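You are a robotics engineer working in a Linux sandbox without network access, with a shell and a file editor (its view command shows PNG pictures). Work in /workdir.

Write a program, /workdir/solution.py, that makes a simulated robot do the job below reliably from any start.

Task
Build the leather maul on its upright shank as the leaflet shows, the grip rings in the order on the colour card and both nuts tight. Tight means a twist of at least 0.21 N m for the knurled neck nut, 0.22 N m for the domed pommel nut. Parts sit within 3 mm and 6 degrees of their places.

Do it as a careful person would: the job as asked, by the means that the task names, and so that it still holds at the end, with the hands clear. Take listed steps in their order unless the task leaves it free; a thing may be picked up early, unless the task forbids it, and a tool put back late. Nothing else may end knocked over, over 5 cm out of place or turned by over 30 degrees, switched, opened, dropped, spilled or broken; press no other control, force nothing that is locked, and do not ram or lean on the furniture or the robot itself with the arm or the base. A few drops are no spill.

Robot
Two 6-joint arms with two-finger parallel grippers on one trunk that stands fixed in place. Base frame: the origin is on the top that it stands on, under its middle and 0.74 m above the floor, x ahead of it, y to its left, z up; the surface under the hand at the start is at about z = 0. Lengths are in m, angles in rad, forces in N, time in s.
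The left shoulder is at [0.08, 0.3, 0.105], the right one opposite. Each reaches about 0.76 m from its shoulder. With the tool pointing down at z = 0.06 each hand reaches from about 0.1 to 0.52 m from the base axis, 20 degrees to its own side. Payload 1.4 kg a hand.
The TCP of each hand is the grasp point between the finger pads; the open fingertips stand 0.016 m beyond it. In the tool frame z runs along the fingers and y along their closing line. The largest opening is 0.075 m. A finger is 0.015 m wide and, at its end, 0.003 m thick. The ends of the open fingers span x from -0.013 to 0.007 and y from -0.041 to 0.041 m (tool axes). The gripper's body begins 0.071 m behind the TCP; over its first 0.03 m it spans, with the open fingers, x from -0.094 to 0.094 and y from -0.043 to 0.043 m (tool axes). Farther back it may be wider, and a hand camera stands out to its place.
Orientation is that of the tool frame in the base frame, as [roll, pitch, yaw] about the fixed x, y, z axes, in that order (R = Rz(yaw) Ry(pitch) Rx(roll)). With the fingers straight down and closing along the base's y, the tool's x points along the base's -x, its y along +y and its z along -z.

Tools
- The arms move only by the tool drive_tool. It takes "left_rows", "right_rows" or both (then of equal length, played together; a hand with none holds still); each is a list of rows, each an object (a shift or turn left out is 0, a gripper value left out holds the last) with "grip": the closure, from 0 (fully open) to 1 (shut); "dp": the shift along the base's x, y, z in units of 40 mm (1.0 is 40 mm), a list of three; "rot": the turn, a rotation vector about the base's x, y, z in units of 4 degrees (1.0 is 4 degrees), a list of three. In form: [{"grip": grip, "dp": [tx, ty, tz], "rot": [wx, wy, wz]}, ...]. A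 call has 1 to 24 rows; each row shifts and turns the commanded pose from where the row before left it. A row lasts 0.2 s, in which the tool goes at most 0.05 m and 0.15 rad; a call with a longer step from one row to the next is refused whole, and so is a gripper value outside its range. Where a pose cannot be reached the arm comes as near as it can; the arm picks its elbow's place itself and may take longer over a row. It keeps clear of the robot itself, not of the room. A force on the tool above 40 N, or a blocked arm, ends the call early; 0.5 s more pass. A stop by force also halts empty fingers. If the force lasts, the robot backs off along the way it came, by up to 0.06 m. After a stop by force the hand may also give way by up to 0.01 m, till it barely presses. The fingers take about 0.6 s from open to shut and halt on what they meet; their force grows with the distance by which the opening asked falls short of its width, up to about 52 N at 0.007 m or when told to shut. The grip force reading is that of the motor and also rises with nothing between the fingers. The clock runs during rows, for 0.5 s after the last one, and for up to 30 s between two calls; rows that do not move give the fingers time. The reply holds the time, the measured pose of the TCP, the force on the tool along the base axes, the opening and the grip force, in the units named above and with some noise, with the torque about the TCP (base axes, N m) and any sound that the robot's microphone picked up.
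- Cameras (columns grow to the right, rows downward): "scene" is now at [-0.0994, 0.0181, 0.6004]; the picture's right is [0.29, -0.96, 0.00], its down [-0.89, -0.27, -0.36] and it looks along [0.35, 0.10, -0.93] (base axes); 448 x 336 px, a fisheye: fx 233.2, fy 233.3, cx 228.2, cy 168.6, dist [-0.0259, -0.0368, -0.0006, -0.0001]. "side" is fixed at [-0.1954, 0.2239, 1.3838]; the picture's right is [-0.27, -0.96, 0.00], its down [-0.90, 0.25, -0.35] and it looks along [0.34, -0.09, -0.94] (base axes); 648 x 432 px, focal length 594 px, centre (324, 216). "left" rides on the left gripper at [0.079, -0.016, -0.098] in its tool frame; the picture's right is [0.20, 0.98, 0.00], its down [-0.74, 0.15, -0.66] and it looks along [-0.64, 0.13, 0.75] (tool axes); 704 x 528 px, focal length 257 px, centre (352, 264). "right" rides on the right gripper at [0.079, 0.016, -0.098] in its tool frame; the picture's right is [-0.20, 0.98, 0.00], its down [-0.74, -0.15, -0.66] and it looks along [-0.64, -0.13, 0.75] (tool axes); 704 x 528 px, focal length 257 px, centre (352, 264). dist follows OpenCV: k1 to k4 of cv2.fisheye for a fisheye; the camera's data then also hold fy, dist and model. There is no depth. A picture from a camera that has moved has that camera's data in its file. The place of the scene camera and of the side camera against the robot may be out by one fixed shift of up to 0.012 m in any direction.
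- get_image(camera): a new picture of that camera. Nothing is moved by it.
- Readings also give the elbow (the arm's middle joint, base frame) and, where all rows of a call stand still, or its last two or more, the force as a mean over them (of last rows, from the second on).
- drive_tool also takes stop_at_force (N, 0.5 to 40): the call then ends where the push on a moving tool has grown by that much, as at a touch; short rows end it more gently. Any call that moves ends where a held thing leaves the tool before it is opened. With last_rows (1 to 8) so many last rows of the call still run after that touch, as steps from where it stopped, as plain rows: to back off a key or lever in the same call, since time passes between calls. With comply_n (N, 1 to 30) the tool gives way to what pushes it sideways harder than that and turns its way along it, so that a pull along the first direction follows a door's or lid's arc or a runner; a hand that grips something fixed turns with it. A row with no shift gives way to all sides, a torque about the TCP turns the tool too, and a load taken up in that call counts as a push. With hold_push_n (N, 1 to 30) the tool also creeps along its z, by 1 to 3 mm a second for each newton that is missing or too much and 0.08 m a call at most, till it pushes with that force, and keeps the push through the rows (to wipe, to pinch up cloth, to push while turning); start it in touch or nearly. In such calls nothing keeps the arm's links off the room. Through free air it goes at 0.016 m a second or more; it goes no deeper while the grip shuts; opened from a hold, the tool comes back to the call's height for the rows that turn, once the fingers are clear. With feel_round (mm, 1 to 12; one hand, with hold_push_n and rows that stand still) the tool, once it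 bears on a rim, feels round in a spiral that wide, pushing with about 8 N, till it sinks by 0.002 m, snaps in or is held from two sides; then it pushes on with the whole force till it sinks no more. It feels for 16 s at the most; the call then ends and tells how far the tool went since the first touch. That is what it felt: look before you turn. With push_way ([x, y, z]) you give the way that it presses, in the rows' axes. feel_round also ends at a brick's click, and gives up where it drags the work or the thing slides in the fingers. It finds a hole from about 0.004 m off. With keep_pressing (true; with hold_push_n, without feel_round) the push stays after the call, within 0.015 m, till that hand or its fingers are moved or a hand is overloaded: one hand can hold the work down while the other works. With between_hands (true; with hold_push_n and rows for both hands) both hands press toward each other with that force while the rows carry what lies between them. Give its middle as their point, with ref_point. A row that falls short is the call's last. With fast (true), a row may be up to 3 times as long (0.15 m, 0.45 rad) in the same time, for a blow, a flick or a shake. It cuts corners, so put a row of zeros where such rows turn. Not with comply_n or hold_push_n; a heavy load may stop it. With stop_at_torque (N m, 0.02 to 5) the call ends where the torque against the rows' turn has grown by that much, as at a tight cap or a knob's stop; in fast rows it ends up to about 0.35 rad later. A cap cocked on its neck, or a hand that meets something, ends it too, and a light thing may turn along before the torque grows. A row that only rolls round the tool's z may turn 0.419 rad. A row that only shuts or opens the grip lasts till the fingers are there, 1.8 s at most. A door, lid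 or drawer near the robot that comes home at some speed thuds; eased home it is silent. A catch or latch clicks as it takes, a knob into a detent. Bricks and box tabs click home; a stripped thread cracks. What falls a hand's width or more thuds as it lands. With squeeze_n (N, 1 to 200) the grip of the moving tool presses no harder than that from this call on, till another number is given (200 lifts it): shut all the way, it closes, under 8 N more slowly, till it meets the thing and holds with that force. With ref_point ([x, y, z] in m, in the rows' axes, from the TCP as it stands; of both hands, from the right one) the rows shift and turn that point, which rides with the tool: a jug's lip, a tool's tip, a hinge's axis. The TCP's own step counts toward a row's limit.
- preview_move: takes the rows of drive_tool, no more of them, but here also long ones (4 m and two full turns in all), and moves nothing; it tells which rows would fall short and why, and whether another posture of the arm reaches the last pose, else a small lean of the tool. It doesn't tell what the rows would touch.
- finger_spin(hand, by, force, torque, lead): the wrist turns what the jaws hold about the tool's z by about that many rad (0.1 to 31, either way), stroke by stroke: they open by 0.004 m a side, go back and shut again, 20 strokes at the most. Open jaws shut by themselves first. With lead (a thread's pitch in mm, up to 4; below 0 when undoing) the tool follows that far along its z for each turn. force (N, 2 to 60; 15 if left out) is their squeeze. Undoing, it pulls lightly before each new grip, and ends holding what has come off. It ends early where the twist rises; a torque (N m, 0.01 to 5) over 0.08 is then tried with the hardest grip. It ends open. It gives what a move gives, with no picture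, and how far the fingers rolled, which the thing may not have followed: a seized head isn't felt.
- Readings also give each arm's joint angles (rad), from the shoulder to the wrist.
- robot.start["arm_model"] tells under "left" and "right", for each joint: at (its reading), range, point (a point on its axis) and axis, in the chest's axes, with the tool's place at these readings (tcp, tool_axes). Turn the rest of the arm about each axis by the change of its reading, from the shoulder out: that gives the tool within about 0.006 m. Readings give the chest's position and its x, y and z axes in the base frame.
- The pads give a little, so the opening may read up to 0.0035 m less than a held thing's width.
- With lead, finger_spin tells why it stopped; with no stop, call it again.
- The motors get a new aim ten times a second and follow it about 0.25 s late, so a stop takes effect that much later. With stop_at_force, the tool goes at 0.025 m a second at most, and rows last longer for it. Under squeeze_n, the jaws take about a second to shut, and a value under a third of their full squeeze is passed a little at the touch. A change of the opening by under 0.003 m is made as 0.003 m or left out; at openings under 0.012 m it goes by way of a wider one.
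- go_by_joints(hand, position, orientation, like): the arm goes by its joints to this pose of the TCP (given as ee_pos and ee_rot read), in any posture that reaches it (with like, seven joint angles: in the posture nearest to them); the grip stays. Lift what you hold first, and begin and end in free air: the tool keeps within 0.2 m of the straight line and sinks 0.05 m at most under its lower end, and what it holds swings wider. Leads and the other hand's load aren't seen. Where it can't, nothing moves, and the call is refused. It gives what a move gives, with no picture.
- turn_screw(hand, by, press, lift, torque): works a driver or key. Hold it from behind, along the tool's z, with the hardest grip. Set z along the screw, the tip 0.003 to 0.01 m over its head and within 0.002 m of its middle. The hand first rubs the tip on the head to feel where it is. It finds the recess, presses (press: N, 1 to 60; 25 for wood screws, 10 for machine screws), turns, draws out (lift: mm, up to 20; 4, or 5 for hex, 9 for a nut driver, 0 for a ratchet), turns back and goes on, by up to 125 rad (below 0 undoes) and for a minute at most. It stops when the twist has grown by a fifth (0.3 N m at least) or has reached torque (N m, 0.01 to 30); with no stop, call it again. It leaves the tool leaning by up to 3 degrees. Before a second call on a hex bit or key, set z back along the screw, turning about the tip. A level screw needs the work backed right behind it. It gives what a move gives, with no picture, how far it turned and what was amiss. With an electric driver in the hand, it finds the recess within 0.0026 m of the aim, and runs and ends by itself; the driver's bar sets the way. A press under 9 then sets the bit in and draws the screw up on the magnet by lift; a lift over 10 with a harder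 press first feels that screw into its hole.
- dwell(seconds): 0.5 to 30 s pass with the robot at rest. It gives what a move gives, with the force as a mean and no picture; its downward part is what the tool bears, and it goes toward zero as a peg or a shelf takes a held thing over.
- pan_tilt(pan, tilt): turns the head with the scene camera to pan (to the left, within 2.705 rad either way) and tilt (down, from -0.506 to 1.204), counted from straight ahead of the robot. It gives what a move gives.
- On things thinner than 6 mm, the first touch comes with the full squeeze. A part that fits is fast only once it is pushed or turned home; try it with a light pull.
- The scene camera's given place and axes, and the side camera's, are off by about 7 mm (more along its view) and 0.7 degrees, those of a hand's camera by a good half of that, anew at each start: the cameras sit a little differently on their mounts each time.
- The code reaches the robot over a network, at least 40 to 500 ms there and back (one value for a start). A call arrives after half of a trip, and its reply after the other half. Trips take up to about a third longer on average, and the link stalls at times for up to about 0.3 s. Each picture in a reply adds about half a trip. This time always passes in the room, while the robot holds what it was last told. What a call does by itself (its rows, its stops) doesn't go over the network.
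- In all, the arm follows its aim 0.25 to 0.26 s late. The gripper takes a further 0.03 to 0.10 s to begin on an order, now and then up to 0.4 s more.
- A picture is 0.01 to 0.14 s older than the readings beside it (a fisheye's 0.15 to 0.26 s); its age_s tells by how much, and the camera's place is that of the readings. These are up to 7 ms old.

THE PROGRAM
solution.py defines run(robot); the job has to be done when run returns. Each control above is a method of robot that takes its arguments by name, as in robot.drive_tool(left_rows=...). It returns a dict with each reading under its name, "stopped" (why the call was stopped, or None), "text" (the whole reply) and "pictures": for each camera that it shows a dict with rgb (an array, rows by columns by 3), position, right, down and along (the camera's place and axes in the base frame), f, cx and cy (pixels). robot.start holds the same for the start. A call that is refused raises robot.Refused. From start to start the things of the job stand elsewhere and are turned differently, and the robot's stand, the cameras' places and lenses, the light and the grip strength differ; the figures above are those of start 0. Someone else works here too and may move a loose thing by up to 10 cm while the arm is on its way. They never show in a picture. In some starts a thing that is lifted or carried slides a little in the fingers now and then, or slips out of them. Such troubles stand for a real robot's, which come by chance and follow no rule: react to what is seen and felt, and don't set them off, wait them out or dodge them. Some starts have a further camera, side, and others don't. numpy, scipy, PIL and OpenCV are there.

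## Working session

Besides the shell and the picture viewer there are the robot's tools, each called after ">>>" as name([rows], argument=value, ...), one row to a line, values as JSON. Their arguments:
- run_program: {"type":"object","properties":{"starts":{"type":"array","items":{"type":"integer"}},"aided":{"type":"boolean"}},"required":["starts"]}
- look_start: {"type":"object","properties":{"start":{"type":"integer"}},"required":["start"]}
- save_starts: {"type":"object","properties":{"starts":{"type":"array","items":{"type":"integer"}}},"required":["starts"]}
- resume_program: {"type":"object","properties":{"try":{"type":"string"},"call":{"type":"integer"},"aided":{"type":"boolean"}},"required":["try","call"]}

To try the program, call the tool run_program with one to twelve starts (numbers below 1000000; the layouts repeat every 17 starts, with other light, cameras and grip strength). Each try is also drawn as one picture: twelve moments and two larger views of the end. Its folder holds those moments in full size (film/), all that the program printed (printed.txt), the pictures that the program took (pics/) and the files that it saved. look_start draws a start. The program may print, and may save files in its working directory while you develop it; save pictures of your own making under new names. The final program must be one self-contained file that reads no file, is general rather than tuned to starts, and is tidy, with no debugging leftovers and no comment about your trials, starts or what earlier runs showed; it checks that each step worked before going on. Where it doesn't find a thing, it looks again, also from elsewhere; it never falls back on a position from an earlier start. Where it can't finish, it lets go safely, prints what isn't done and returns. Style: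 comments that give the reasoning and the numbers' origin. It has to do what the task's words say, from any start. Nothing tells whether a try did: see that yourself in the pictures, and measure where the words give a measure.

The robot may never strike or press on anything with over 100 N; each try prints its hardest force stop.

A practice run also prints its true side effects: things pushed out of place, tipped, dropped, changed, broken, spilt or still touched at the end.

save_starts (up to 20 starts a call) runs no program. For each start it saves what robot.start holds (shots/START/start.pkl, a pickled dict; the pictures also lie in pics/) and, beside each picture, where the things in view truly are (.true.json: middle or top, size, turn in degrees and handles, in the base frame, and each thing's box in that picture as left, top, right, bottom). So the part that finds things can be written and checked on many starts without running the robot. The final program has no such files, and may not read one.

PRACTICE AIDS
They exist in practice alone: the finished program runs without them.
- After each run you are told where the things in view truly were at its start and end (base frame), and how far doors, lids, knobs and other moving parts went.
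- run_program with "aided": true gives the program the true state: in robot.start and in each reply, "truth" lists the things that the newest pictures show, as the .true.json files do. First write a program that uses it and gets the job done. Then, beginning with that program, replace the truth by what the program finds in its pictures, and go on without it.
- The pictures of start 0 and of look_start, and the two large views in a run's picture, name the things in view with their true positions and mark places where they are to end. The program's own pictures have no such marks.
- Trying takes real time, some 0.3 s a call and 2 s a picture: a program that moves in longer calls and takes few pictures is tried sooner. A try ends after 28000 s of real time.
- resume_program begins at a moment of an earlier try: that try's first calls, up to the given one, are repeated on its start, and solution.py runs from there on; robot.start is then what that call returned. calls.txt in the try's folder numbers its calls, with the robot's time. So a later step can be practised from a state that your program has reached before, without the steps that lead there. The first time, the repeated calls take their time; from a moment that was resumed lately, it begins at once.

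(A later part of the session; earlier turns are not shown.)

>>> resume_program(try="067_start311", call=636, aided=true)

```text
start 311: the program ran to its end; ended at 1227 s after 125 calls; force stops 0; side effects: maul pommel is still touched; picture: runs/075_start311/film.png
truly, at the start (base frame, m): maul head middle [0.294, 0.128, 0.03], turned -82.0 degrees; wide brass washer middle [0.128, 0.069, 0.004], turned 164.0 degrees; leather grip ring middle [0.152, -0.152, 0.005], turned -142.0 degrees; leather grip ring middle [0.268, 0.417, 0.005], turned -33.0 degrees; leather grip ring middle [0.274, -0.249, 0.005], turned -50.0 degrees; leather grip ring middle [0.442, 0.256, 0.005], turned 35.0 degrees; leather grip ring middle [0.27, 0.274, 0.005], turned -180.0 degrees; leather grip ring middle [0.236, 0.008, 0.005], turned 116.0 degrees; leather grip ring middle [0.34, 0.237, 0.005], turned -122.0 degrees; leather grip ring middle [0.153, -0.086, 0.005], turned 150.0 degrees; leather grip ring middle [0.181, 0.163, 0.005], turned -40.0 degrees; small brass washer middle [0.352, -0.085, 0.004], turned 10.0 degrees; knurled neck nut middle [0.408, -0.046, 0.007], turned -16.0 degrees; domed pommel nut middle [0.283, -0.128, 0.011], turned 178.0 degrees; leaflet middle [0.558, -0.312, 0.133], turned -92.0 degrees; colour card middle [0.575, 0.171, 0.068], turned -74.0 degrees
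truly, at the end (base frame, m): maul head middle [0.331, 0.01, 0.05], turned -102.0 degrees; wide brass washer middle [0.33, 0.01, 0.084], turned -59.0 degrees; leather grip ring middle [0.33, 0.01, 0.137], turned -111.0 degrees; leather grip ring middle [0.33, 0.01, 0.177], turned -125.0 degrees; leather grip ring middle [0.33, 0.01, 0.127], turned -31.0 degrees; leather grip ring middle [0.33, 0.01, 0.107], turned -9.0 degrees; leather grip ring middle [0.33, 0.01, 0.147], turned 120.0 degrees; leather grip ring middle [0.33, 0.01, 0.157], turned 134.0 degrees; leather grip ring middle [0.33, 0.01, 0.167], turned -156.0 degrees; leather grip ring middle [0.33, 0.01, 0.117], turned 180.0 degrees; leather grip ring middle [0.33, 0.01, 0.187], turned -66.0 degrees; small brass washer middle [0.33, 0.01, 0.196], turned -12.0 degrees; knurled neck nut middle [0.33, 0.01, 0.095], turned -47.0 degrees; domed pommel nut middle [0.194, -0.227, 0.036], turned 111.0 degrees; maul shank middle [0.33, 0.01, 0.11], turned -91.0 degrees; leaflet middle [0.558, -0.312, 0.133], turned -92.0 degrees
661 flipped [([0.249, -0.156, 0.011], 180)]
681 moved []
697 after take -35 [([0.194, -0.224, 0.047], 178)]
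706 after set_down 50 [([0.188, -0.224, 0.018], 90)]
729 after take -25 [([0.189, -0.227, 0.053], 89)]
737 after set_down 50 [([0.195, -0.232, 0.011], 0)]
761 after take 40 [([0.194, -0.227, 0.036], 2)]
end [1226.5, 761] 18 83
```

```bash
cd /workdir/src; echo "067_start313 673 2" > case
```

```text
(no output)
```

>>> resume_program(try="067_start313", call=673, aided=true)

```text
start 313: the program ran to its end; ended at 2383 s after 678 calls; force stops 0; side effects: none; picture: runs/076_start313/film.png
truly, at the start (base frame, m): maul head middle [0.464, 0.027, 0.03], turned 13.0 degrees; wide brass washer middle [0.158, 0.102, 0.004], turned -156.0 degrees; leather grip ring middle [0.387, -0.152, 0.005], turned -38.0 degrees; leather grip ring middle [0.312, 0.249, 0.005], turned -111.0 degrees; leather grip ring middle [0.396, -0.26, 0.005], turned -89.0 degrees; leather grip ring middle [0.539, 0.009, 0.005], turned -180.0 degrees; leather grip ring middle [0.349, 0.362, 0.005], turned 84.0 degrees; leather grip ring middle [0.289, 0.192, 0.005], turned -26.0 degrees; leather grip ring middle [0.379, -0.074, 0.005], turned 47.0 degrees; leather grip ring middle [0.189, -0.16, 0.005], turned 89.0 degrees; leather grip ring middle [0.235, -0.038, 0.005], turned 5.0 degrees; small brass washer middle [0.226, 0.093, 0.004], turned -123.0 degrees; knurled neck nut middle [0.23, -0.289, 0.007], turned -180.0 degrees; domed pommel nut middle [0.116, -0.04, 0.011], turned -104.0 degrees; leaflet middle [0.58, -0.269, 0.133], turned -93.0 degrees; colour card middle [0.61, 0.246, 0.068], turned -87.0 degrees
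truly, at the end (base frame, m): 
0.165, 0.018], 90)]
Trying again: the pommel nut is no longer where it was.
Trying again: the fingers did not close on the pommel nut.
Trying again: the fingers did not close on the pommel nut.
887 after push [([0.354, 0.147, 0.011], 180)]
Trying again: the pommel nut is no longer where it was.
Trying again: the left arm was stopped (stopped in row 4 (left hand): the held thing left the tool; the commanded pose is now the measured one).
947 after take 20 [([0.341, 0.151, 0.044], 179)]
955 after set_down 20 [([0.353, 0.142, 0.011], 180)]
970 after take 40 [([0.347, 0.145, 0.043], 178)]
979 after set_down -35 [([0.341, 0.129, 0.011], 180)]
1002 after push [([0.341, 0.129, 0.011], 180)]
1020 after take 50 [([0.337, 0.124, 0.037], 178)]
Trying again: the right arm was stopped on its way (stopped in row 16 (right hand): the held thing left the tool; the commanded pose is now the measured one).
1040 after take -35 [([0.216, 0.129, 0.045], 180)]
1049 after set_down 50 [([0.215, 0.126, 0.018], 90)]
1073 after take 30 [([0.209, 0.131, 0.053], 91)]
1081 after set_down -35 [([0.202, 0.114, 0.011], 180)]
1100 after take 40 [([0.197, 0.105, 0.038], 177)]
1109 after set_down -35 [([0.227, -0.066, 0.011], 180)]
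1132 after take 30 [([0.223, -0.069, 0.042], 178)]
1140 after set_down 30 []
Trying again: the pommel nut is no longer where it was.
1184 after take 40 [([0.152, -0.049, 0.043], 178)]
1194 after set_down -35 [([0.108, -0.079, 0.011], 180)]
1217 after take 20 [([0.108, -0.072, 0.04], 178)]
1225 after set_down 20 [([0.132, -0.081, 0.011], 180)]
1244 after take 40 [([0.13, -0.075, 0.042], 178)]
1253 after set_down -35 [([0.212, 0.017, 0.011], 180)]
1278 after take 50 [([0.208, 0.01, 0.038], 177)]
1288 after set_down -35 [([0.193, -0.059, 0.018], 90)]
Trying again: the pommel nut is no longer where it was.
Trying again: the pommel nut is no longer where it was.
1351 after push []
Traceback (most recent call last):
  File "/workdir/src/dev_note.py", line 96, in run
    g['note']=note; exec(open('/workdir/src/resume.py').read(),dict(g,robot=L,restore=lambda p:restore('/workdir/runs/'+p,g,L),LAST=LAST))
                    ~~~~^^^^^^^^^^^^^^^^^^^^^^^^^^^^^^^^^^^^^^^^^^^^^^^^^^^^^^^^^^^^^^^^^^^^^^^^^^^^^^^^^^^^^^^^^^^^^^^^^^^^^^^^^^^^^^^^^^
  File "<string>", line 39, in <module>
  File "solution.py", line 2387, in build
    raise Trouble(f"the {ORDER[self.done].name} could not be put on")
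<run_path>.Trouble: the pommel nut could not be put on

end [2383.2, 1351] 134 571
```

```bash
cd /workdir/runs/076_start313; grep -v "checkpoint\| gap " notes.txt | cut -c1-200 | head -120
```

```text
[1108s #682] take pommel nut left -80 40 off [-0.39 -0.09  2.21] map [0. 0.]
[1111s #684] carry False 0.019
[1142s #701] flipped [([0.166, -0.071, 0.011], 180)]
[1150s #705] take pommel nut right 51 20 off [-1.44  0.96  0.81] map [0. 0.]
[1153s #707] carry [11, 5, 4] 0.013
[1182s #723] moved [([0.4, 0.094, 0.011], 180)]
[1182s #723] assign [25.]
[1187s #725] scan left 0
[1187s #725] assign [25.]
[1191s #727] scan left 1
[1191s #727] assigned [14.]
[1191s #727] relay [0.41 0.09] [0.42 0.12] [-80.03  40.    57.42 -35.  ]
[1204s #735] take pommel nut left -80 40 off [-0.95 -0.37 -0.47] map [0.02 0.24]
[1207s #738] after take 40 [([0.395, 0.095, 0.045], 179)]
[1207s #738] carry [28, 1, 2] 0.024
[1222s #748] after set_down -35 [([0.401, 0.105, 0.011], 180)]
[1233s #752] scan right 1
[1237s #755] scan right 1
[1249s #759] scan left 1
[1254s #761] scan left 1
[1258s #763] scan left 1
[1258s #763] fallen 5 0.413 [0.4  0.1  0.02] [-0.96  0.27  0.  ]
[1258s #763] relay [0.4 0.1] [0.36 0.16] [-23.04  50.    58.97 -35.  ]
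[1267s #768] take pommel nut left -23 50 off [-0.36 -0.13 -0.27] map [0. 0.]
[1270s #771] after take 50 [([0.393, 0.108, 0.039], 175)]
[1270s #771] carry [18, 8, 5] 0.0
[1285s #780] after set_down -35 [([0.353, 0.165, 0.018], 90)]
[1293s #784] assigned [21.]
[1293s #784] relay [0.41 0.1 ] [0.42 0.14] [ -8.84  40.    60.02 -35.  ]
[1305s #791] TROUBLE the pommel nut is no longer where it was
[1313s #795] assigned [0.]
[1320s #798] scan right 1
[1324s #800] scan right 1
[1335s #804] scan left 1
[1340s #806] scan left 1
[1343s #808] scan left 1
[1343s #808] fallen 5 0.118 [0.34 0.05 0.03] [ 0.25 -0.97  0.  ]
[1343s #808] plan 13 pommel nut [0.37 0.17] 0.76 left
[1362s #817] take pommel nut left -24 40 off [ 1.86 -0.29  2.22] map [-0.68 -0.21]
[1364s #818] TROUBLE the fingers did not close on the pommel nut
[1372s #822] assign [25.]
[1375s #824] scan left 0
[1375s #824] assign [25.]
[1380s #826] scan left 0
[1380s #826] assign [25.]
[1396s #834] scan right 2
[1396s #834] assigned [1.]
[1396s #834] plan 13 pommel nut [0.38 0.18] 0.759 left
[1421s #848] take pommel nut left -7 35 off [ 0.86 -0.87  1.64] map [0.24 0.36]
[1423s #849] TROUBLE the fingers did not close on the pommel nut
[1431s #853] assign [25.]
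[1434s #855] scan left 1
[1434s #855] assign [25.]
[1439s #857] scan left 1
[1439s #857] assign [25.]
[1457s #866] scan right 2
[1457s #866] assigned [2.]
[1469s #871] scan left 2
[1472s #873] scan left 2
[1478s #875] scan left 2
[1482s #877] scan left 2
[1487s #879] scan left 2
[1487s #879] fallen 5 0.496 [0.37 0.17 0.02] [-0.27 -0.96  0.  ]
[1487s #879] topple left [0.37 0.17 0.02] 2 [0.37 0.2  0.03] [0.36 0.16 0.03]
[1508s #887] after push [([0.354, 0.147, 0.011], 180)]
[1516s #891] assigned [3.]
[1516s #891] plan 13 pommel nut [0.38 0.18] 0.5 right
[1534s #901] TROUBLE the pommel nut is no longer where it was
[1544s #905] assigned [14.]
[1544s #905] relay [0.36 0.14] [0.36 0.14] [-27.63  40.    55.91 -35.  ]
[1555s #912] take pommel nut left -28 40 off [0.21 0.1  0.37] map [ 0.04 -0.04]
[1558s #914]    ! drive_tool stopped in row 4 (left hand): the held thing left the tool; the commanded pose is now the measured one
[1558s #914] TROUBLE the left arm was stopped (stopped in row 4 (left hand): the held thing left the tool; the commanded pose is now the measured one)
[1566s #918] assign [25.]
[1570s #920] scan left 1
[1570s #920] assign [25.]
[1575s #922] scan left 2
[1575s #922] assigned [15.]
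[1588s #927] scan right 2
[1591s #929] scan right 2
[1601s #933] scan left 2
[1606s #935] scan left 2
[1610s #937] scan left 2
[1610s #937] fallen 5 0.726 [0.35 0.15 0.02] [-0.42  0.    0.91]
[1610s #937] relay [0.35 0.15] [0.36 0.14] [-27.79  20.   -28.09  20.  ]
[1626s #944] take pommel nut left -28 20 off [-0.51  0.21  0.53] map [0. 0.]
[1628s #947] after take 20 [([0.341, 0.151, 0.044], 179)]
[1628s #947] carry [1, 1, 1] 0.025
[1636s #955] after set_down 20 [([0.353, 0.142, 0.011], 180)]
[1644s #959] assign [25.]
[1647s #961] scan left 2
[1647s #961] assigned [18.]
[1647s #961] relay [0.36 0.14] [0.36 0.14] [-49.28  40.    55.91 -35.  ]
[1655s #967] take pommel nut left -49 40 off [-0.88  0.06  0.  ] map [ 0.12 -0.27]
[1658s #970] after take 40 [([0.347, 0.145, 0.043], 178)]
[1658s #970] carry [23, 1, 1] 0.022
[1671s #979] after set_down -35 [([0.341, 0.129, 0.011], 180)]
[1682s #983] scan right 2
[1685s #985] scan right 2
[1696s #989] scan left 2
[1699s #991] scan left 2
[1702s #993] scan left 2
[1702s #993] fallen 5 0.314 [0.35 0.13 0.02] [-0.7   0.71  0.  ]
[1702s #993] topple left [0.35 0.13 0.02] 2 [0.37 0.11 0.03] [0.33 0.14 0.03]
[1720s #1002] after push [([0.341, 0.129, 0.011], 180)]
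[1727s #1006] assigned [15.]
[1727s #1006] relay [0.35 0.12] [ 0.2  -0.02] [125.79  50.   140.43 -35.  ]
[1747s #1017] take pommel nut right 126 50 off [ 0.13 -0.35 -0.83] map [ 0.33 -0.93]
[1750s #1020] after take 50 [([0.337, 0.124, 0.037], 178)]
[1750s #1020] carry False 0.016
[1760s #1022]    ! drive_tool heard: thud stopped in row 16 (right hand): the held thing left the tool; the commanded pose is now the measured one
[1760s #1022] TROUBLE the right arm was stopped on its way (stopped in row 16 (right hand): the held thing left the tool; the commanded pose is now the measured one)
[1769s #1026] assign [25.]
[1774s #1028] scan left 3
[1774s #1028] assigned [19.]
[1774s #1028] relay [0.22 0.13] [0.22 0.12] [ 36.75 -35.   -69.38  50.  ]
[1788s #1037] take pommel nut left 37 -35 off [ 0.12 -0.17 -0.08] map [0.04 0.12]
[1791s #1040] after take -35 [([0.216, 0.129, 0.045], 180)]
[1791s #1040] carry False 0.003
[1807s #1049] after set_down 50 [([0.215, 0.126, 0.018], 90)]
```

```bash
cd /workdir/src; sed -n 1,119p p7_job.py; grep -n "def fallen" -A62 p4_map.py
```

```text
from p6_look import *  # build


# ---------------------------------------------------------------------------- the job

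FINGERTIPS = np.array([0, 0, 0.015])      # the point between the fingertips, in tool axes
PADS = np.array([0, 0, 0.007])            # the point that takes a nut on the shank
HOVER = 0.010                             # a part is lined up this far over the shank's tip
# The tool cannot stand upright as high as the tip, and from 35 degrees on its camera comes too
# near the table at a flat part. So parts are taken at a slant, and threaded at the same one.
SLANTS = np.array([30, 35, 25, 40]) * DEG
HEAD_SLANTS = np.array([55, 50, 45, 40, 35, 30]) * DEG
ANY_SLANTS = np.array([30, 20, 10, 0, -10, -20, -28, -35]) * DEG
TIPPING_SLANTS = np.array([-35, -25, -15, 30, 40, 50]) * DEG
LIFT = 0.035                              # takes a part or a finger over the tallest flat part
FIRST_TURN = 60 * DEG                     # lets the pommel's thread catch
# For each nut: the twist asked for (N m), its thread's lead, and how far over its final middle
# it is gripped at first and at last. The neck nut is gripped high, as the fingers have to stay
# over the wide washer; the pommel is gripped low, as they would slip off its dome.
NUTS = {NECK_NUT: (0.21, 0.00175, 0.009, 0.0045), POMMEL: (0.22, 0.00125, 0.005, -0.001)}
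RISEN = 0.17                              # a twist (N m) above what the joints' friction gives


class Load:
    """A part in a hand. `centre` and `axes` are its pose in tool axes, `home` the thing that it
    was on the table, and the yaw and pitch at which it was taken."""

    def __init__(self, shape, centre, axes, home):
        self.shape, self.centre, self.axes, self.home = shape, centre, axes, home
        self.tries = 0                    # at putting it back


def heading(R):
    """The level direction in which a tool with a level closing line leans."""
    return np.cross(R[..., 1], UP)


def yaw_from(R, yaw):
    """The angle from the compass direction `yaw` to the tool's heading."""
    x, y, _ = heading(R) @ turn(2, yaw)
    return np.arctan2(y, x)


def opening(shape):
    return min(2 * shape.radius + 0.016, FULL_GAP)


class Builder(Finder):
    """Takes the parts, threads them on the shank and tightens the nuts."""

    def __init__(self, robot):
        super().__init__(robot, Map(robot.start))
        self.done = 0                     # parts that are on the shank, nuts only once tight
        self.begin_part()

    def begin_part(self):
        self.faults = 0                   # since it was last seen to how the present part lies
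        self.lost_at = None               # where the present part was last known to be
        self.maybe_on = False             # whether it was let go or lost over the shank
        self.caution = 0.001              # space to be kept beside the balls that cover the hand
        self.tried = []                   # arm, place and tool axes of each attempt at the present part
        self.swung = []                   # arm and pitch of each attempt to work it on the shank

    # ---- planning

    def rate(self, arm, xy, path, yaw, pitch, gap, touching):
        """Merit, for each yaw and pitch, of taking the fingertips through `path`, which lists
        distance back from xy, height and added yaw. It is above 0 if the joints have room and
        nothing is touched."""
        R = np.array([aim(yaw + turned, pitch) for _, _, turned in path])
        points = np.array([at_height(xy, z) - back * heading(axes) for (back, z, _), axes in zip(path, R)])
        q, room = arm.solve(points - R @ FINGERTIPS, R)
        free = self.room.clearance(arm, q, gap, touching, alone=True)
        return np.minimum((room - 0.05) / 0.25, (free - self.caution) / 0.015).min(0).clip(None, 1)

    def dare(self):
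        """The balls stand out beyond the hand by some millimetres, which are used if nothing else will do."""
        self.caution = max(self.caution - 0.002, -0.005)

    def novelty(self, arm, xy, yaw, pitch):
        """An attempt that failed counts against those like it, so that the next one differs."""
        R, factor = aim(yaw, pitch), np.ones(np.shape(yaw))
        for other, place, before in self.tried:
            if other is arm and norm(place - xy) < 0.02:
                factor = factor * np.where(norm(rotvec(R @ before.T)) < 0.3, 0.4, 1)
        return factor

    def best_yaws(self, arm, xy, path, pitches, gap, touching, axis=None):
        """For each pitch the best yaw and its merit: as square to the arm as may be, and within
        12 degrees of a level `axis`."""
        aside = np.arange(-84, 85, 7) * DEG
        yaws = np.arctan2(*(xy - arm.foot[:2])[::-1]) + aside
        ways = grid(yaws, pitches).T
        merit = self.rate(arm, xy, path, *ways, gap, touching) * self.novelty(arm, xy, *ways)
        if axis is not None:
            merit *= abs(turn(2, ways[0])[..., 1] @ axis) < np.sin(12 * DEG)
        merit = merit.reshape(len(yaws), -1) * (1 - 0.15 * abs(aside[:, None]))
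        return yaws[merit.argmax(0)], merit.max(0)

    def at_table(self, arm, xy, thing, pitches, axis=None):
        floor = self.room.floor(xy, thing.shape)
        path = [(0, floor + thing.shape.hold + rise, 0) for rise in (0, LIFT / 2, LIFT)]
        return self.best_yaws(arm, xy, path, pitches, opening(thing.shape), thing, axis)

    def at_shank(self, arm, shape, pitches):
        on = TIP + shape.hold
        first = FIRST_TURN / 2 * (shape is POMMEL)
        path = [(0.07, on + HOVER + 0.01, first), (0, on + HOVER + 0.005, first)]
        if shape is POMMEL:
            path += [(0, on + HOVER, -first), (0.05, on, -first)]
        else:
            # Whether the fingers clear the rod is seen to when the part is let down.
            path += [(0.05, max(TIP - 0.09, self.room.built) + shape.hold, 0)]
        return self.best_yaws(arm, self.room.plate.xy, path, pitches, opening(shape), self.room.plate)

    def direct_plan(self, thing, xy):
        """Merit, arm, pitch and the yaws at table and shank for taking a part from xy straight to its place."""
        pitches, plans = HEAD_SLANTS if thing.shape is HEAD else SLANTS, []
        for arm in self.room.arms:
159:    def fallen(self, views, shape, xy, reach):
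160-        """How well a part within reach of xy fits the views (0 to 1), its centre and its axis. It may lie
161-        flat, on top of another, lean on something or stand on edge. A thing known at xy may be this part."""
162-        skip = next((t for t in self.things if norm(t.xy - xy) < 0.02), None)
163-        # A part that does not show whole in two of the views may have this one lying on it.
164-        covered = [t.xy for t in self.things
165-                   if sum(np.array_equal(s.q, view.q) for s in t.sightings for view in views) < 2]
166-        posts = self.posts(skip)
167-        posts[[any(np.array_equal(post[:2], place) for place in covered) for post in posts], 2] = 0.004
168-        poses = [(np.eye(3), 0), (np.eye(3), RING.height)]
169-        for tilt, span, step in (25, 360, 45), (90, 180 if shape.bore else 360, 15):
170-            poses += [(R, 0) for R in turn(2, self.plate.yaw + np.arange(0, span, step) * DEG) @ turn(1, tilt * DEG)]
171-
172-        def fits(middle, step, count, slack):
173-            spots = at_height(middle[:2] + step * grid(*[np.arange(-count, count + 1)] * 2), 0)
174-            free = np.minimum(cylinder_distance(spots, posts), self.box_distance(spots, self.plate)) > 0.5 * shape.radius
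175-            at_plate, on_plate = (self.plate.distance(spots) <= limit for limit in (shape.radius, 0))
176-            shown = np.array([view.arm.frames(view.q, spots)[0] for view in views])
177-            shown &= [self.distance(sight_lines(view.p, spots + 0.01 * UP, 0.03), skip).min(0) > 0 for view in views]
178-            # It takes three views to be sure. A part on the plate scores 0.5 or more, its bare corners up to 0.32.
179-            weights = shown / np.maximum(shown.sum(0), 3) * free * (1 - 0.45 * at_plate)
180-            shifts = at_height(spots - spots[0], PLATE[2] * on_plate)
181-            for R, raised in poses:
182-                points = shape.points @ R.T
183-                centre = at_height(spots[0], raised - points[:, 2].min())
184-                # The steel nut's side mirrors the table, so only its top stands out.
185-                points = points[shape.points[:, 2] > 0] if shape is NECK_NUT and R[2, 2] > 0.5 else points
186-                scores = (weights * [view.stands_out(centre + points, shifts, slack) for view in views]).sum(0)
187-                yield from ((scores[k], centre + shifts[k], R[:, 2]) for k in np.argsort(-scores)[:40])
188-
189-        likely = []
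190-        for _, centre, _ in sorted(fits(xy, 0.0025, round(reach / 0.0025), 0.0035), key=lambda fit: -fit[0]):
191-            if len(likely) < 5 and all(norm(centre[:2] - other[:2]) > 0.02 for other in likely):
192-                likely.append(centre)
193-        return max((fit for centre in likely for fit in fits(centre, 0.001, 4, 0.0007)), key=lambda fit: fit[0])
194-
195-    def missing(self, first):
196-        """The shapes from `first` on in ORDER for which no thing is known."""
197-        return [shape for shape, thing in zip(ORDER[first:], self.assign(first)) if not thing]
198-
199-    def read_card(self, view):
200-        """Take the rings' colours from the card; False if its stripes do not all show cleanly."""
201-        near = np.r_[self.card.xy, self.card.yaw] + grid(*[np.linspace(-1, 1, 21)] * 2, [-0.04, 0, 0.04]) * [0.02, 0.02, 1]
202-        pose = best_pose([view], stripes_template(0.003), near)[0]
203-        nearer = pose + grid(*[np.linspace(-1, 1, 7)] * 3) * [0.002, 0.002, 0.03]
204-        pose, score = best_pose([view], stripes_template(0.0015), nearer)
205-        card = Sign(pose[:2], pose[2], CARD_SIZE)
206-        across = STRIPE_MIDDLE + np.linspace(-0.024, 0.024, 13)
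207-        stripes = sample(view.tone, view.project(card.face(across, STRIPES[:, None])))
208-        paper = np.median(sample(view.tone, view.project(card.face(0.05, STRIPES))), 0)
209-        colours = np.median(stripes, 1)
210-        uneven = np.percentile(contrast(stripes, colours[:, None]), 80, axis=1).max()
211-        note('card', score, uneven, colours - paper)  # dev
212-        if score < 0.5 or uneven > 0.15:
213-            return False
214-        self.white = chroma(paper) - view.table_colour
215-        self.colours = [None, BRASS, STEEL, *(colours - paper), BRASS, BRASS]
216-        return True
217-
218-    def assign(self, first):
219-        """The thing for each place in ORDER from `first` on; None where none fits."""
220-        things = [t for t in self.things if t.sightings]
221-        costs = np.full((len(ORDER) - first, len(things) + len(ORDER)), 25.0)
```

```bash
cd /workdir/runs/076_start313; grep -v "checkpoint\| gap \|scan \|assign " notes.txt | cut -c1-200 | sed -n 72,140p; ls pics | head -50 | tr '\n' ' '; grep -n "def relay" -B1 -A3 /workdir/src/p7_job.py | head -5; grep -n "def carry" -A62 /workdir/src/p7_job.py
```

```text
[1841s #1064] fallen 5 0.657 [0.22 0.13 0.02] [-0.49  0.87  0.  ]
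[1841s #1064] relay [0.22 0.13] [0.22 0.12] [ -68.07   30.   -132.38  -35.  ]
[1851s #1070] take pommel nut left -68 30 off [-0.27 -0.38 -0.75] map [0. 0.]
[1854s #1073] after take 30 [([0.209, 0.131, 0.053], 91)]
[1854s #1073] carry [16, 1, 1] 0.012
[1865s #1081] after set_down -35 [([0.202, 0.114, 0.011], 180)]
[1881s #1088] assigned [13.]
[1881s #1088] relay [0.21 0.11] [ 0.22 -0.06] [ 70.02  40.   140.3  -35.  ]
[1900s #1097] take pommel nut right 70 40 off [-0.26  0.55 -0.09] map [0.26 0.53]
[1903s #1100] after take 40 [([0.197, 0.105, 0.038], 177)]
[1903s #1100] carry [19, 1, 1] 0.016
[1916s #1109] after set_down -35 [([0.227, -0.066, 0.011], 180)]
[1950s #1124] fallen 5 0.67 [ 0.23 -0.07  0.02] [-0.42  0.    0.91]
[1950s #1124] relay [ 0.23 -0.07] [ 0.16 -0.06] [11.06 30.   88.37 30.  ]
[1959s #1129] take pommel nut right 11 30 off [0.02 0.41 1.67] map [0. 0.]
[1962s #1132] after take 30 [([0.223, -0.069, 0.042], 178)]
[1962s #1132] carry [8, 7, 1] 0.004
[1972s #1140] after set_down 30 []
[1981s #1144] assigned [13.]
[1981s #1144] relay [ 0.23 -0.07] [0.22 0.06] [-64.68  40.    27.68 -35.  ]
[1995s #1153] TROUBLE the pommel nut is no longer where it was
[2005s #1158] assigned [13.]
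[2032s #1171] fallen 5 0.118 [0.29 0.03 0.02] [0.3  0.3  0.91]
[2032s #1171] relay [ 0.16 -0.06] [ 0.14 -0.08] [-74.31  40.     5.89 -35.  ]
[2057s #1181] take pommel nut left -74 40 off [ 0.76 -0.69  1.48] map [ 0.26 -0.56]
[2060s #1184] after take 40 [([0.152, -0.049, 0.043], 178)]
[2060s #1184] carry False 0.011
[2075s #1194] after set_down -35 [([0.108, -0.079, 0.011], 180)]
[2108s #1208] fallen 5 0.496 [ 0.12 -0.08  0.02] [0.   0.42 0.91]
[2108s #1208] relay [ 0.12 -0.08] [ 0.14 -0.08] [-81.62  20.   -78.11  20.  ]
[2124s #1214] take pommel nut left -82 20 off [ 0.48 -0.6   0.59] map [0. 0.]
[2127s #1217] after take 20 [([0.108, -0.072, 0.04], 178)]
[2127s #1217] carry [2, 1, 1] 0.025
[2135s #1225] after set_down 20 [([0.132, -0.081, 0.011], 180)]
[2154s #1233] assigned [15.]
[2154s #1233] relay [ 0.14 -0.08] [0.2 0. ] [ -78.21   40.   -141.99  -35.  ]
[2173s #1241] take pommel nut left -78 40 off [-0.21 -0.39 -0.6 ] map [ 0.46 -0.27]
[2176s #1244] after take 40 [([0.13, -0.075, 0.042], 178)]
[2178s #1245] carry [18, 1, 1] 0.021
[2189s #1253] after set_down -35 [([0.212, 0.017, 0.011], 180)]
[2221s #1270] fallen 7 0.22 [0.22 0.01 0.02] [-0.51 -0.86  0.  ]
[2221s #1270] relay [0.22 0.01] [ 0.2  -0.06] [ 56.09  50.   -24.27 -35.  ]
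[2231s #1275] take pommel nut right 56 50 off [ 0.11  0.23 -0.6 ] map [0. 0.]
[2234s #1278] after take 50 [([0.208, 0.01, 0.038], 177)]
[2234s #1278] carry [18, 8, 6] 0.0
[2250s #1288] after set_down -35 [([0.193, -0.059, 0.018], 90)]
[2258s #1292] assigned [1.]
[2258s #1292] plan 13 pommel nut [0.22 0.02] 0.762 left
[2271s #1300] TROUBLE the pommel nut is no longer where it was
[2281s #1304] assigned [2.]
[2281s #1304] plan 13 pommel nut [ 0.21 -0.06] 0.761 left
[2294s #1312] TROUBLE the pommel nut is no longer where it was
[2328s #1328] assigned [4.]
[2356s #1341] fallen 5 0.665 [ 0.2  -0.06  0.02] [-0.96  0.27  0.  ]
[2356s #1341] topple left [ 0.2  -0.06  0.02] 2 [ 0.23 -0.07  0.03] [ 0.18 -0.06  0.03]
[2383s #1351] after push []
[2383s #1351] Traceback (most recent call last): |   File "/workdir/src/dev_note.py", line 96, in run |     g['note']=note; exec(open('/workdir/src/resume.py').read(),dict(g,robot=L,restore=lambda p:r
1007_scene.json 1007_scene.png 1015_scene.json 1015_scene.png 1021_left.json 1021_left.png 1024_left.json 1024_left.png 1030_scene.json 1030_scene.png 1039_scene.json 1039_scene.png 1043_right.json 1043_right.png 1045_right.json 1045_right.png 1049_left.json 1049_left.png 1051_left.json 1051_left.png 1053_left.json 1053_left.png 1062_scene.json 1062_scene.png 1071_right.json 1071_right.png 1080_scene.json 1080_scene.png 1088_left.json 1088_left.png 1092_left.json 1092_left.png 1100_scene.json 1100_scene.png 1109_scene.json 1109_scene.png 1114_right.json 1114_right.png 1116_right.json 1116_right.png 1120_left.json 1120_left.png 1122_left.json 1122_left.png 1124_left.json 1124_left.png 1133_scene.json 1133_scene.png 1141_scene.json 1141_scene.png 143-
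144:    def relay_plan(self, thing, better_than, axis=None):
145-        """Arm, yaw and pitch for taking a part that cannot go straight to the shank, and the place,
146-        yaw and pitch for setting it down where it can; or None. Given the `axis` of a fallen part, the
147-        hand tips it by 65 to 85 degrees: leaning by under 40, it then falls on its base."""
377:    def carry(self, arm, goal, yaw, pitch, shank=None):
378-        """Bring the TCP to `goal`, which may lie just over the `shank`. The load makes the arm sag,
379-        so its height is put right before the last stretch, which then passes over the tip."""
380-        other, R, way = self.room.other(arm), aim(yaw, pitch), (arm, goal, yaw, pitch, shank)
381-        legs = self.low_way(*way) or self.sidestep(arm) and self.low_way(*way)
382-        postures = np.vstack(legs or [arm.solve(goal, R)[0]])
383-        self.make_way(other, postures)
384-        note('carry', legs and [len(leg) for leg in legs], self.room.clearance(arm, postures, touching=shank).min())  # dev
385-        if legs and self.room.clearance(arm, postures, touching=shank).min() > -0.002:
386-            beside = arm.tool(legs[1][-1])
387-            for leg in legs[:2]:
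388-                self.pass_through(arm, leg)
389-        else:
390-            beside = goal - (0.07 if shank else 0) * heading(R) + 0.008 * UP, R
391-            self.go(arm, arm.solve(*beside)[0])
392-        self.settle(arm, *beside, 0.003, 2)
393-        self.slide(arm, goal, R, step=0.02)
394-
395-    def post_watcher(self, arm, used):
396-        """Bring the other hand's camera to where it sees part and rod from the side, unlike the
397-        `used` postures; False if there is no such place."""
398-        room, watcher, now = self.room, self.room.other(arm), arm.q
399-        p, R = arm.tool()
400-        lowered = arm.solve(p - 0.08 * UP, R)[0]
401-        points = at_height(room.plate.xy, TIP) + np.array([[0, 0, -0.03], [0, 0, 0.025]])
402-
403-        def merit(ray):
404-            square = abs(unit(ray[:, :2]) @ R[:2, 1])
405-            slope = np.arcsin(-unit(ray)[:, 2])
406-            return (square > 0.6) * square * np.exp(-((norm(ray) - 0.17) / 0.15) ** 2 - ((slope - 0.25) / 0.5) ** 2)
407-
408-        def leaves_room(q):
409-            arm.q = lowered
410-            free = room.clearance(watcher, q) > 0.02
411-            arm.q = now
412-            return free
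413-
414-        return self.look_at(watcher, points, merit, used, 0.09, leaves_room)
415-
416-    def misalignment(self, arm, watched):
417-        """The level shift that brings the part over the rod, and where the rod stands. Each camera
418-        measures the rod against the part across its own line of sight, so its calibration drops
419-        out. What no camera shows is taken from the map."""
420-        room, load = self.room, arm.load
421-        p, R = arm.tool()
422-        centre = p + R @ load.centre
423-        lines, rod_at, part_at = [R[:, 1], heading(R)], np.zeros(2), np.zeros(2)
424-        for k, viewer in enumerate((arm, room.other(arm))[:1 + watched]):
425-            for last in (viewer is arm, True):
426-                view = self.view(viewer)
427-                rod = view.rod(room.plate.xy, max(room.built + 0.002, TIP - 0.055))
428-                upright = rod is not None and abs(rod) < 0.008
429-                # Before print, or a wall of its own shade, the rod is mistaken or lost; the watcher can move.
430-                if upright or last or not self.post_watcher(arm, [viewer.q]):
431-                    break
432-            # The fingers centre the part in their own camera's view.
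433-            part = self.part_seen(arm, view) if k else 0
434-            note('   rod', viewer.hand, rod and rod * 1e3, 'range', norm(centre - view.p))  # dev
435-            dump(view, arm, room, rod or 0, part or 0, 0)  # dev
436-            if not upright and not self.faults:
437-                raise Trouble("the shank does not show upright in its place")
438-            if rod is not None and part is not None:
439-                lines[k], rod_at[k], part_at[k] = view.across(centre), rod, part
```

```bash
cd /workdir/src; sed -n 22,44p p4_map.py; sed -n 66,158p p4_map.py; sed -n 218,300p p4_map.py; grep -n "def surround" -A32 p6_look.py; grep -n "def find(" -A45 p6_look.py
```

```text
    def locate(self, shape):
        """Place, range, radius and bore that follow if such a part stands on the table."""
        eye, axes = self.arm.camera(self.q)
        ray = axes @ self.ray
        self.range = (eye[2] - shape.height * self.level) / max(-ray[2], 0.1)
        self.xy = (eye + ray * self.range)[:2]
        self.radius, self.bore = self.angles * norm(at_height(self.xy, shape.middle) - eye)


class Thing:
    """A loose part on the table. Its place is expected within `doubt` of `anchor`."""

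    def __init__(self, xy, shape, doubt):
        self.xy, self.shape = xy, shape
        self.anchor, self.doubt = xy, doubt
        self.sightings = []
        self.known = False                # whether its colour, too, has told its shape

    def typical(self, feature):
        """Median of a feature over the five nearest sightings."""
        return np.median([feature(s) for s in sorted(self.sightings, key=lambda s: s.range)[:5]], 0)

    """Squared misfit of a part's colour, in units of the scatter from one view to the next."""
    if wanted is None:
        return 0
    if shape is NECK_NUT:
        # Steel has no colour, and is never as dark as black leather.
        return (norm(chroma(colour)) / 0.07) ** 2 + (min(colour.mean() + 0.4, 0) / 0.3) ** 2
    hue, strength = unit(chroma(wanted)), norm(chroma(wanted))
    seen = colour @ hue
    cost = (norm(chroma(colour) - seen * hue) / (0.035 + 0.02 * strength)) ** 2
    if shape is RING:
        # Leather shows 13 % more colour than its print on the card. Its brightness is taken
        # against the table, whose tone is 0.4 below the paper's.
        cost += ((seen - 1.13 * strength) / (0.05 + 0.1 * strength)) ** 2
        return cost + (((colour - wanted).mean() - 0.4) / 0.35) ** 2
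    glare = np.clip(colour.mean(), 0, 0.8)
    return cost + ((seen - (1 - 0.8 * glare) * strength) / (0.12 + 0.15 * glare)) ** 2


# A fine net over the table, at a height that lies inside any part, flat or on edge.
NET = at_height(grid(0.004 * np.arange(-25, 165), 0.004 * np.arange(-175, 175)), 0.007).reshape(190, 350, 3)


class Map(Room):
    """The room as the cameras find it. The parts on the table serve as landmarks, from which
    the true kinematics of both arms are estimated along with the parts' places."""

    def __init__(self, start):
        super().__init__(start)
        self.landmarks = []               # the things, and those that have since left their place
        self.swatches = {camera: [] for camera in (None, *self.arms)}
        self.white = self.colours = None  # the card's paper, and the colour of each part in ORDER
        self.looks = {arm: 0 for arm in self.arms}
        self.fingers = {arm: [] for arm in self.arms}      # corners in tool axes, and rays to them
        self.edges = np.maximum(self.edges, View(start["pictures"]["scene"], None, []).table_edges())

    def view(self, picture, arm=None):
        return View(picture, arm, self.swatches[arm])

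    def add(self, thing):
        self.things.append(thing)
        self.landmarks.append(thing)

    def outlines(self, view):
        """Shape, centre, fit and score of the round things in a picture that stand on free table."""
        found = []
        for score, size, start in view.round_things():
            if score < 0.45 or self.box_distance(at_height(start, 0)) < 0.006:
                continue
            if any(norm(start - place) < shape.radius + 0.7 * size.radius for shape, place in found):
                continue
            fits = []
            for shape in [HEAD] if size is HEAD else [RING, WIDE_WASHER]:
                centre, fit = view.fit(shape, start)
                # The fit takes the range from the size; for a true part that agrees with the table's.
                size_error = abs(np.log(norm(centre - view.p) / norm(start - view.p)))
                if fit > 0.35 and size_error < 0.25 and view.shows(view.outline(shape.points + centre)[1], 0).all():
                    fits.append((fit - 2 * size_error, shape, centre, fit))
            if fits:
                _, shape, centre, fit = max(fits, key=lambda item: item[0])
                found.append((shape, start))
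                yield shape, centre, fit, score

    def add_overview(self, view):
        """The head's camera is too coarse to tell parts apart, but shows where to look."""
        self.edges = np.maximum(self.edges, view.table_edges())
        for shape, centre, fit, _ in self.outlines(view):
            place = view.p + (centre - view.p) * (view.p[2] - shape.middle) / (view.p[2] - centre[2])
            if fit > 0.5 and self.distance(place[None])[0] > 0.02:
                self.add(Thing(place[:2], shape, 0.04))

    def add_fingers(self, view):
        """The fingers show where the camera sits on the hand."""
        self.fingers[view.arm] = [(view.arm.finger(side)[0], ray) for side, ray in zip((1, -1), view.finger_rays())]
        self.adjust()
        note('finger score', view.finger_score, view.arm.errors[14:17] * 1e3, view.arm.errors[17:] / DEG)  # dev

    def bare(self, view):
        """How much each point of the NET shows as table; -1 where the view does not tell."""
        framed, rays = view.arm.frames(view.q, NET.reshape(-1, 3))
        return np.where((framed & (norm(rays) < 0.5)).reshape(NET.shape[:2]), view.value(view.table, NET), -1)

    def stray(self, bares, shape):
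        """Where something of this size and not on the map lies, or None: a spot that none of two or more
        views shows as table, with table or known things all round it. Fallen parts score 0.7, blemishes 0.4."""
        bare, space = np.max(bares, 0).clip(0), self.distance(NET)
        covered = (1 - bare) * (np.sum(np.array(bares) >= 0, 0) > 1) * (space > 0.004)
        circle = abs(norm(NET[:41, :41] - NET[20, 20]) - shape.bulk - 0.008) < 0.004
        explained = np.maximum(bare, 0.8 * (space < 0.004))
        around = cv2.filter2D(explained, -1, circle / circle.sum(), borderType=cv2.BORDER_CONSTANT)
        score = cv2.GaussianBlur(covered, (0, 0), shape.radius / 0.012) * around ** 2 * (space > 0.008)
        note('stray', score.max(), NET.reshape(-1, 3)[score.argmax(), :2])  # dev
        return NET.reshape(-1, 3)[score.argmax(), :2] if score.max() > 0.5 else None

    def assign(self, first):
        """The thing for each place in ORDER from `first` on; None where none fits."""
        things = [t for t in self.things if t.sightings]
        costs = np.full((len(ORDER) - first, len(things) + len(ORDER)), 25.0)
        for j, thing in enumerate(things):
            colour = thing.typical(lambda s: s.colour) - self.white
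            costs[:, j] = [thing.unlike(shape) + unlike_colour(colour, shape, wanted)
                           for shape, wanted in zip(ORDER[first:], self.colours[first:])]
        chosen = [things[j] if j < len(things) else None for j in linear_sum_assignment(costs)[1]]
        self.costs = costs[linear_sum_assignment(costs)]  # dev
        for shape, thing in zip(ORDER[first:], chosen):
            if thing:
                thing.shape, thing.known = shape, True
        return chosen

    def choices(self, index):
        """The things that may take this place: its own, and those for later rings of its colour."""
        def alike(k):
            return ORDER[k] is ORDER[index] is RING and contrast(self.colours[k], self.colours[index]) < 0.3

        return [thing for k, thing in enumerate(self.assign(index), index) if thing and (k == index or alike(k))]

    def match(self, view, sightings):
        """The thing that each sighting shows, or None. Until an arm is calibrated its camera is
        turned by an unknown few degrees, so the turn that explains the most is taken."""
        things = [None] * len(sightings)
        if not sightings or not self.things:
            return things
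        doubt = max(5 * 0.6 ** self.looks[view.arm], 0.4) * DEG
        turns = grid(*[np.linspace(-2, 2, 15)] * 3)
        rays = np.array([s.ray for s in sightings]) @ np.swapaxes(rot(turns * doubt) @ view.R, 1, 2)
        rises = np.array([[t.shape.height * s.level for t in self.things] for s in sightings])
        toward = at_height(np.array([[t.xy for t in self.things]] * len(sightings)), rises) - view.p
        vague = np.array([0.002 if t.sightings else 0.008 for t in self.things])
        miss = norm(rays[:, :, None] - unit(toward)) / np.hypot(0.35 * doubt, vague / norm(toward))
        best = miss[np.argmax(np.exp(-0.5 * miss.min(2) ** 2).sum(1) - 0.15 * (turns ** 2).sum(1))]
        for i, j in zip(*linear_sum_assignment(np.minimum(best, 2.5))):
            if best[i, j] < 2.5:
                things[i] = self.things[j]
        return things

    def add_look(self, view):
        """Take in a hand's picture; returns the things seen in it."""
        outlines = list(self.outlines(view))
        sightings = [Sighting(view, *outline[:3]) for outline in outlines]
        things = self.match(view, sightings)
        for sighting, thing in zip(sightings, things):
            if thing:
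                thing.sightings.append(sighting)
        self.looks[view.arm] += sum(map(bool, things)) >= 3
        self.adjust()
        view.p, view.R = view.arm.camera(view.q)
        seen = []
        for sighting, thing, (*_, score) in zip(sightings, things, outlines):
            if not thing or sighting not in thing.sightings:
                thing = self.discover(sighting) if score > 0.55 else None
            if thing:
                seen.append(thing)
        return seen

    def discover(self, sighting):
        sighting.locate(sighting.shape)
        thing = Thing(sighting.xy, sighting.shape, 0.1)
        thing.sightings.append(sighting)
        if min(map(thing.unlike, ORDER)) > 6 or not sighting.bore and sighting.fit < 0.55:
            return None
        # Two parts cannot share a place: the one that was here has been moved, or was misplaced.
        self.things = [t for t in self.things if norm(t.xy - thing.xy) > 0.025]
        self.add(thing)
        return thing

    def adjust(self):
        """Least squares over all sightings for the arms' errors and the landmarks' places."""
        count = len(Arm.SPREAD)
        x = np.concatenate([arm.errors for arm in self.arms] + [t.xy for t in self.landmarks])
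        prior = np.concatenate([Arm.USUAL] * 2 + [t.anchor for t in self.landmarks])
        stiffness = np.concatenate([Arm.SPREAD] * 2 + [[t.doubt] * 2 for t in self.landmarks]) ** -2.0
        terms = [self._terms(arm, k * count) for k, arm in enumerate(self.arms)]
        for _ in range(8):
            normal, pull = np.diag(stiffness), stiffness * (prior - x)
            for term in terms:
                miss, slopes, weight = term(x)
                normal += (slopes.T * weight) @ slopes
193:    def surround(self, xy):
194-        """Up to five views of the table round xy, from different sides."""
195-        weights, views = np.exp(-(norm(CELLS[:, :2] - xy) / 0.08) ** 2), []
196-        for arm in sorted(self.room.arms, key=lambda arm: -norm(arm.foot[:2] - xy)):
197-            self.park(self.room.other(arm))
198-            used = []
199-            for _ in range(5 - len(views) if arm.foot[1] * xy[1] > 0 else 2 * (abs(xy[1]) < 0.15)):
200-                seen = self.scan(arm, CELLS, weights, used)
201-                if seen:
202-                    views.append(self.room.view(seen[0], arm))
203-                    weights = weights * (1 - 0.5 * seen[1])
204-        return views
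205-
206-    def rise(self, index, arm):
207-        """How far over its seat a part shows on the shank; None if the stack ends below it. It is
208-        enough if `arm`, which has just left the part, sees it seated; else more views are added."""
209-        room, shape = self.room, ORDER[index]
210-        centre = at_height(room.plate.xy, SEATS[index] + shape.middle)
211-        rises = np.arange(-0.016, np.clip(TIP - SEATS[index], 0.03, 0.09), 0.0005)
212-        points = centre + np.array([[0, 0, -0.01], [0, 0, 0.03]])
213-
214-        def merit(ray):
215-            slope = np.arcsin(-unit(ray)[:, 2])
216-            return np.exp(-((norm(ray) - 0.17) / 0.1) ** 2 - ((slope - 0.3) / 0.4) ** 2)
217-
218-        scores, used, rise = [], {each: [] for each in room.arms}, -1
219-        for k, viewer in enumerate([arm] + 2 * sorted(room.arms, key=lambda each: norm(each.foot - centre))):
220-            if viewer and (k == 0 or self.look_at(viewer, points, merit, used[viewer], 0.05)):
221-                used[viewer].append(viewer.q)
222-                view = self.view(viewer)
223-                scores.append(view.stack_ends(shape, centre, rises))
224-                score = np.mean(scores, 0)
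225-                # The plain head shows with a score of 0.3 to 0.6, the other parts with 0.5 to 0.9,
157:    def find(self, index, near=None):
158-        """Each part is told from the others with more certainty when all are known. So the table
159-        is searched while any from `index` on is missing: first `near` where one was lost, then
160-        wherever the head's camera shows something new. If that ends without it, the result is
161-        the place of anything unknown that has shown."""
162-        room = self.room
163-        unseen, bares = np.ones(len(CELLS)), []
164-        used = {arm: [] for arm in room.arms}
165-        for look in range(24):
166-            if not room.missing(index):
167-                note('assigned', room.costs.round(0))  # dev
168-                return None
169-            note('assign', room.costs.round(0))  # dev
170-            if look % 8 == (0 if near is None else 2):
171-                for arm in room.arms:
172-                    self.park(arm)
173-                for pan in (0, 0.6, -0.6)[:1 + 2 * (look > 2)]:
174-                    room.add_overview(self.overview(pan, 1.1))
175-            hints = [t for t in room.things if not t.sightings]
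176-            weights = np.exp(-(norm(CELLS[:, :2] - room.plate.xy) / 0.4) ** 2)
177-            if near is not None:
178-                weights += 10 * np.exp(-(norm(CELLS[:, :2] - near) / 0.12) ** 2)
179-            points = np.vstack([CELLS, *(at_height(t.xy, 0.005) for t in hints)])
180-            weights = np.r_[weights * unseen, np.full(len(hints), 30)]
181-            focus = weights @ points / weights.sum()
182-            # The nearer arm takes two looks out of three.
183-            arm = sorted(room.arms, key=lambda arm: norm(arm.foot - focus))[look % 3 == 2]
184-            self.park(room.other(arm))
185-            picture, shown = self.scan(arm, points, weights, used[arm]) or (None, np.zeros(len(points)))
186-            bares += [room.bare(room.view(picture, arm))] if picture else []
187-            unseen *= 1 - 0.85 * shown[:len(CELLS)]
188-            ruled_out = [t for t, well in zip(hints, shown[len(CELLS):]) if well > 0.5 and not t.sightings]
189-            room.things = [t for t in room.things if t not in ruled_out]
190-        room.things = [t for t in room.things if t.sightings]
191-        return room.stray(bares, room.missing(index)[0]) if bares and room.missing(index) else None
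192-
193-    def surround(self, xy):
194-        """Up to five views of the table round xy, from different sides."""
195-        weights, views = np.exp(-(norm(CELLS[:, :2] - xy) / 0.08) ** 2), []
196-        for arm in sorted(self.room.arms, key=lambda arm: -norm(arm.foot[:2] - xy)):
197-            self.park(self.room.other(arm))
198-            used = []
199-            for _ in range(5 - len(views) if arm.foot[1] * xy[1] > 0 else 2 * (abs(xy[1]) < 0.15)):
200-                seen = self.scan(arm, CELLS, weights, used)
201-                if seen:
202-                    views.append(self.room.view(seen[0], arm))
```

```bash
cd /workdir/src; grep -n "def scan" -A34 p6_look.py; grep -n "def inspect" -A22 p6_look.py
```

```text
56:    def scan(self, arm, points, weights, used):
57-        """Look from where the most of these weighted points show well, and unlike the `used`
58-        postures. Returns the picture and how well each point showed, or None."""
59-        def quality(q):
60-            framed, rays = arm.frames(q, points)
61-            steep = -unit(rays)[..., 2]
62-            # Within 0.3 m a ring is over 27 px wide; at 0.5 m, or under 25 degrees, its bore is lost.
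63-            return framed * np.clip((0.5 - norm(rays)) / 0.2, 0, 1) * np.clip((steep - 0.42) / 0.2, 0, 1)
64-
65-        def share(q):
66-            worth = quality(q) * weights
67-            counted = worth > 0.02 * worth.max()
68-            return worth[counted] @ self.room.in_sight(arm, q, points[counted]) / worth.sum()
69-
70-        postures = arm.poses[:2000]
71-        merit = quality(postures) @ weights
72-        for q in used:
73-            merit[norm(postures - q) < 0.5] = 0
74-        if not self.go_to_best(arm, postures, merit, share):
75-            return None
76-        used.append(arm.q)
77-        picture = self.picture(arm)
78-        self.room.add_look(self.room.view(picture, arm))
79-        note('scan', arm.hand, len(self.room.things))  # dev
80-        return picture, quality(arm.q) * self.room.in_sight(arm, arm.q, points)
81-
82-    def survey(self):
83-        """Calibrate each arm on seven pictures of the parts, then refine the fixtures' places."""
84-        room, views = self.room, []
85-        boxes = room.plate, room.card, room.leaflet
86-        edges = [sign.face(np.array([-0.4, 0, 0.4]) * sign.size[1], 0.005) for sign in boxes[1:]]
87-        marks = np.vstack([[at_height(t.xy, 0.005) for t in (*room.things, room.plate)], *edges])
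88-        points = np.vstack([marks, CELLS])
89-        for arm in room.arms:
90-            weights = np.r_[np.ones(len(marks)), 0.04 * np.exp(-(norm(CELLS[:, :2] - room.plate.xy) / 0.35) ** 2)]
125:    def inspect(self, arm, thing):
126-        """Whether the part shows at its place from one of two good viewpoints."""
127-        middle = at_height(thing.xy, thing.shape.middle)
128-        points = middle + 0.8 * thing.shape.bulk * np.vstack([UP, turn(2, np.arange(4) * np.pi / 2)[:, 0]])
129-
130-        def merit(ray):
131-            return np.exp(-((norm(ray) - 0.2) / 0.1) ** 2) * np.clip(-unit(ray)[:, 2] - 0.5, 0, 0.3)
132-
133-        used = []
134-        while len(used) < 2 and thing in self.room.things and self.look_at(arm, points, merit, used, 2 * thing.shape.bulk):
135-            used.append(arm.q)
136-            if thing in self.room.add_look(self.view(arm)):
137-                return True
138-        return False
139-
140-    def read_card(self):
141-        room = self.room
142-        corners = room.card.face(np.array([-0.04, 0.06, -0.04, 0.06]), np.array([0.02, 0.02, 0.13, 0.13]))
143-        facing = unit(np.cross(corners[2] - corners[0], corners[1] - corners[0]))
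144-
145-        def merit(ray):
146-            return unit(ray) @ facing * 0.2 / np.maximum(norm(ray), 0.2)
147-
```

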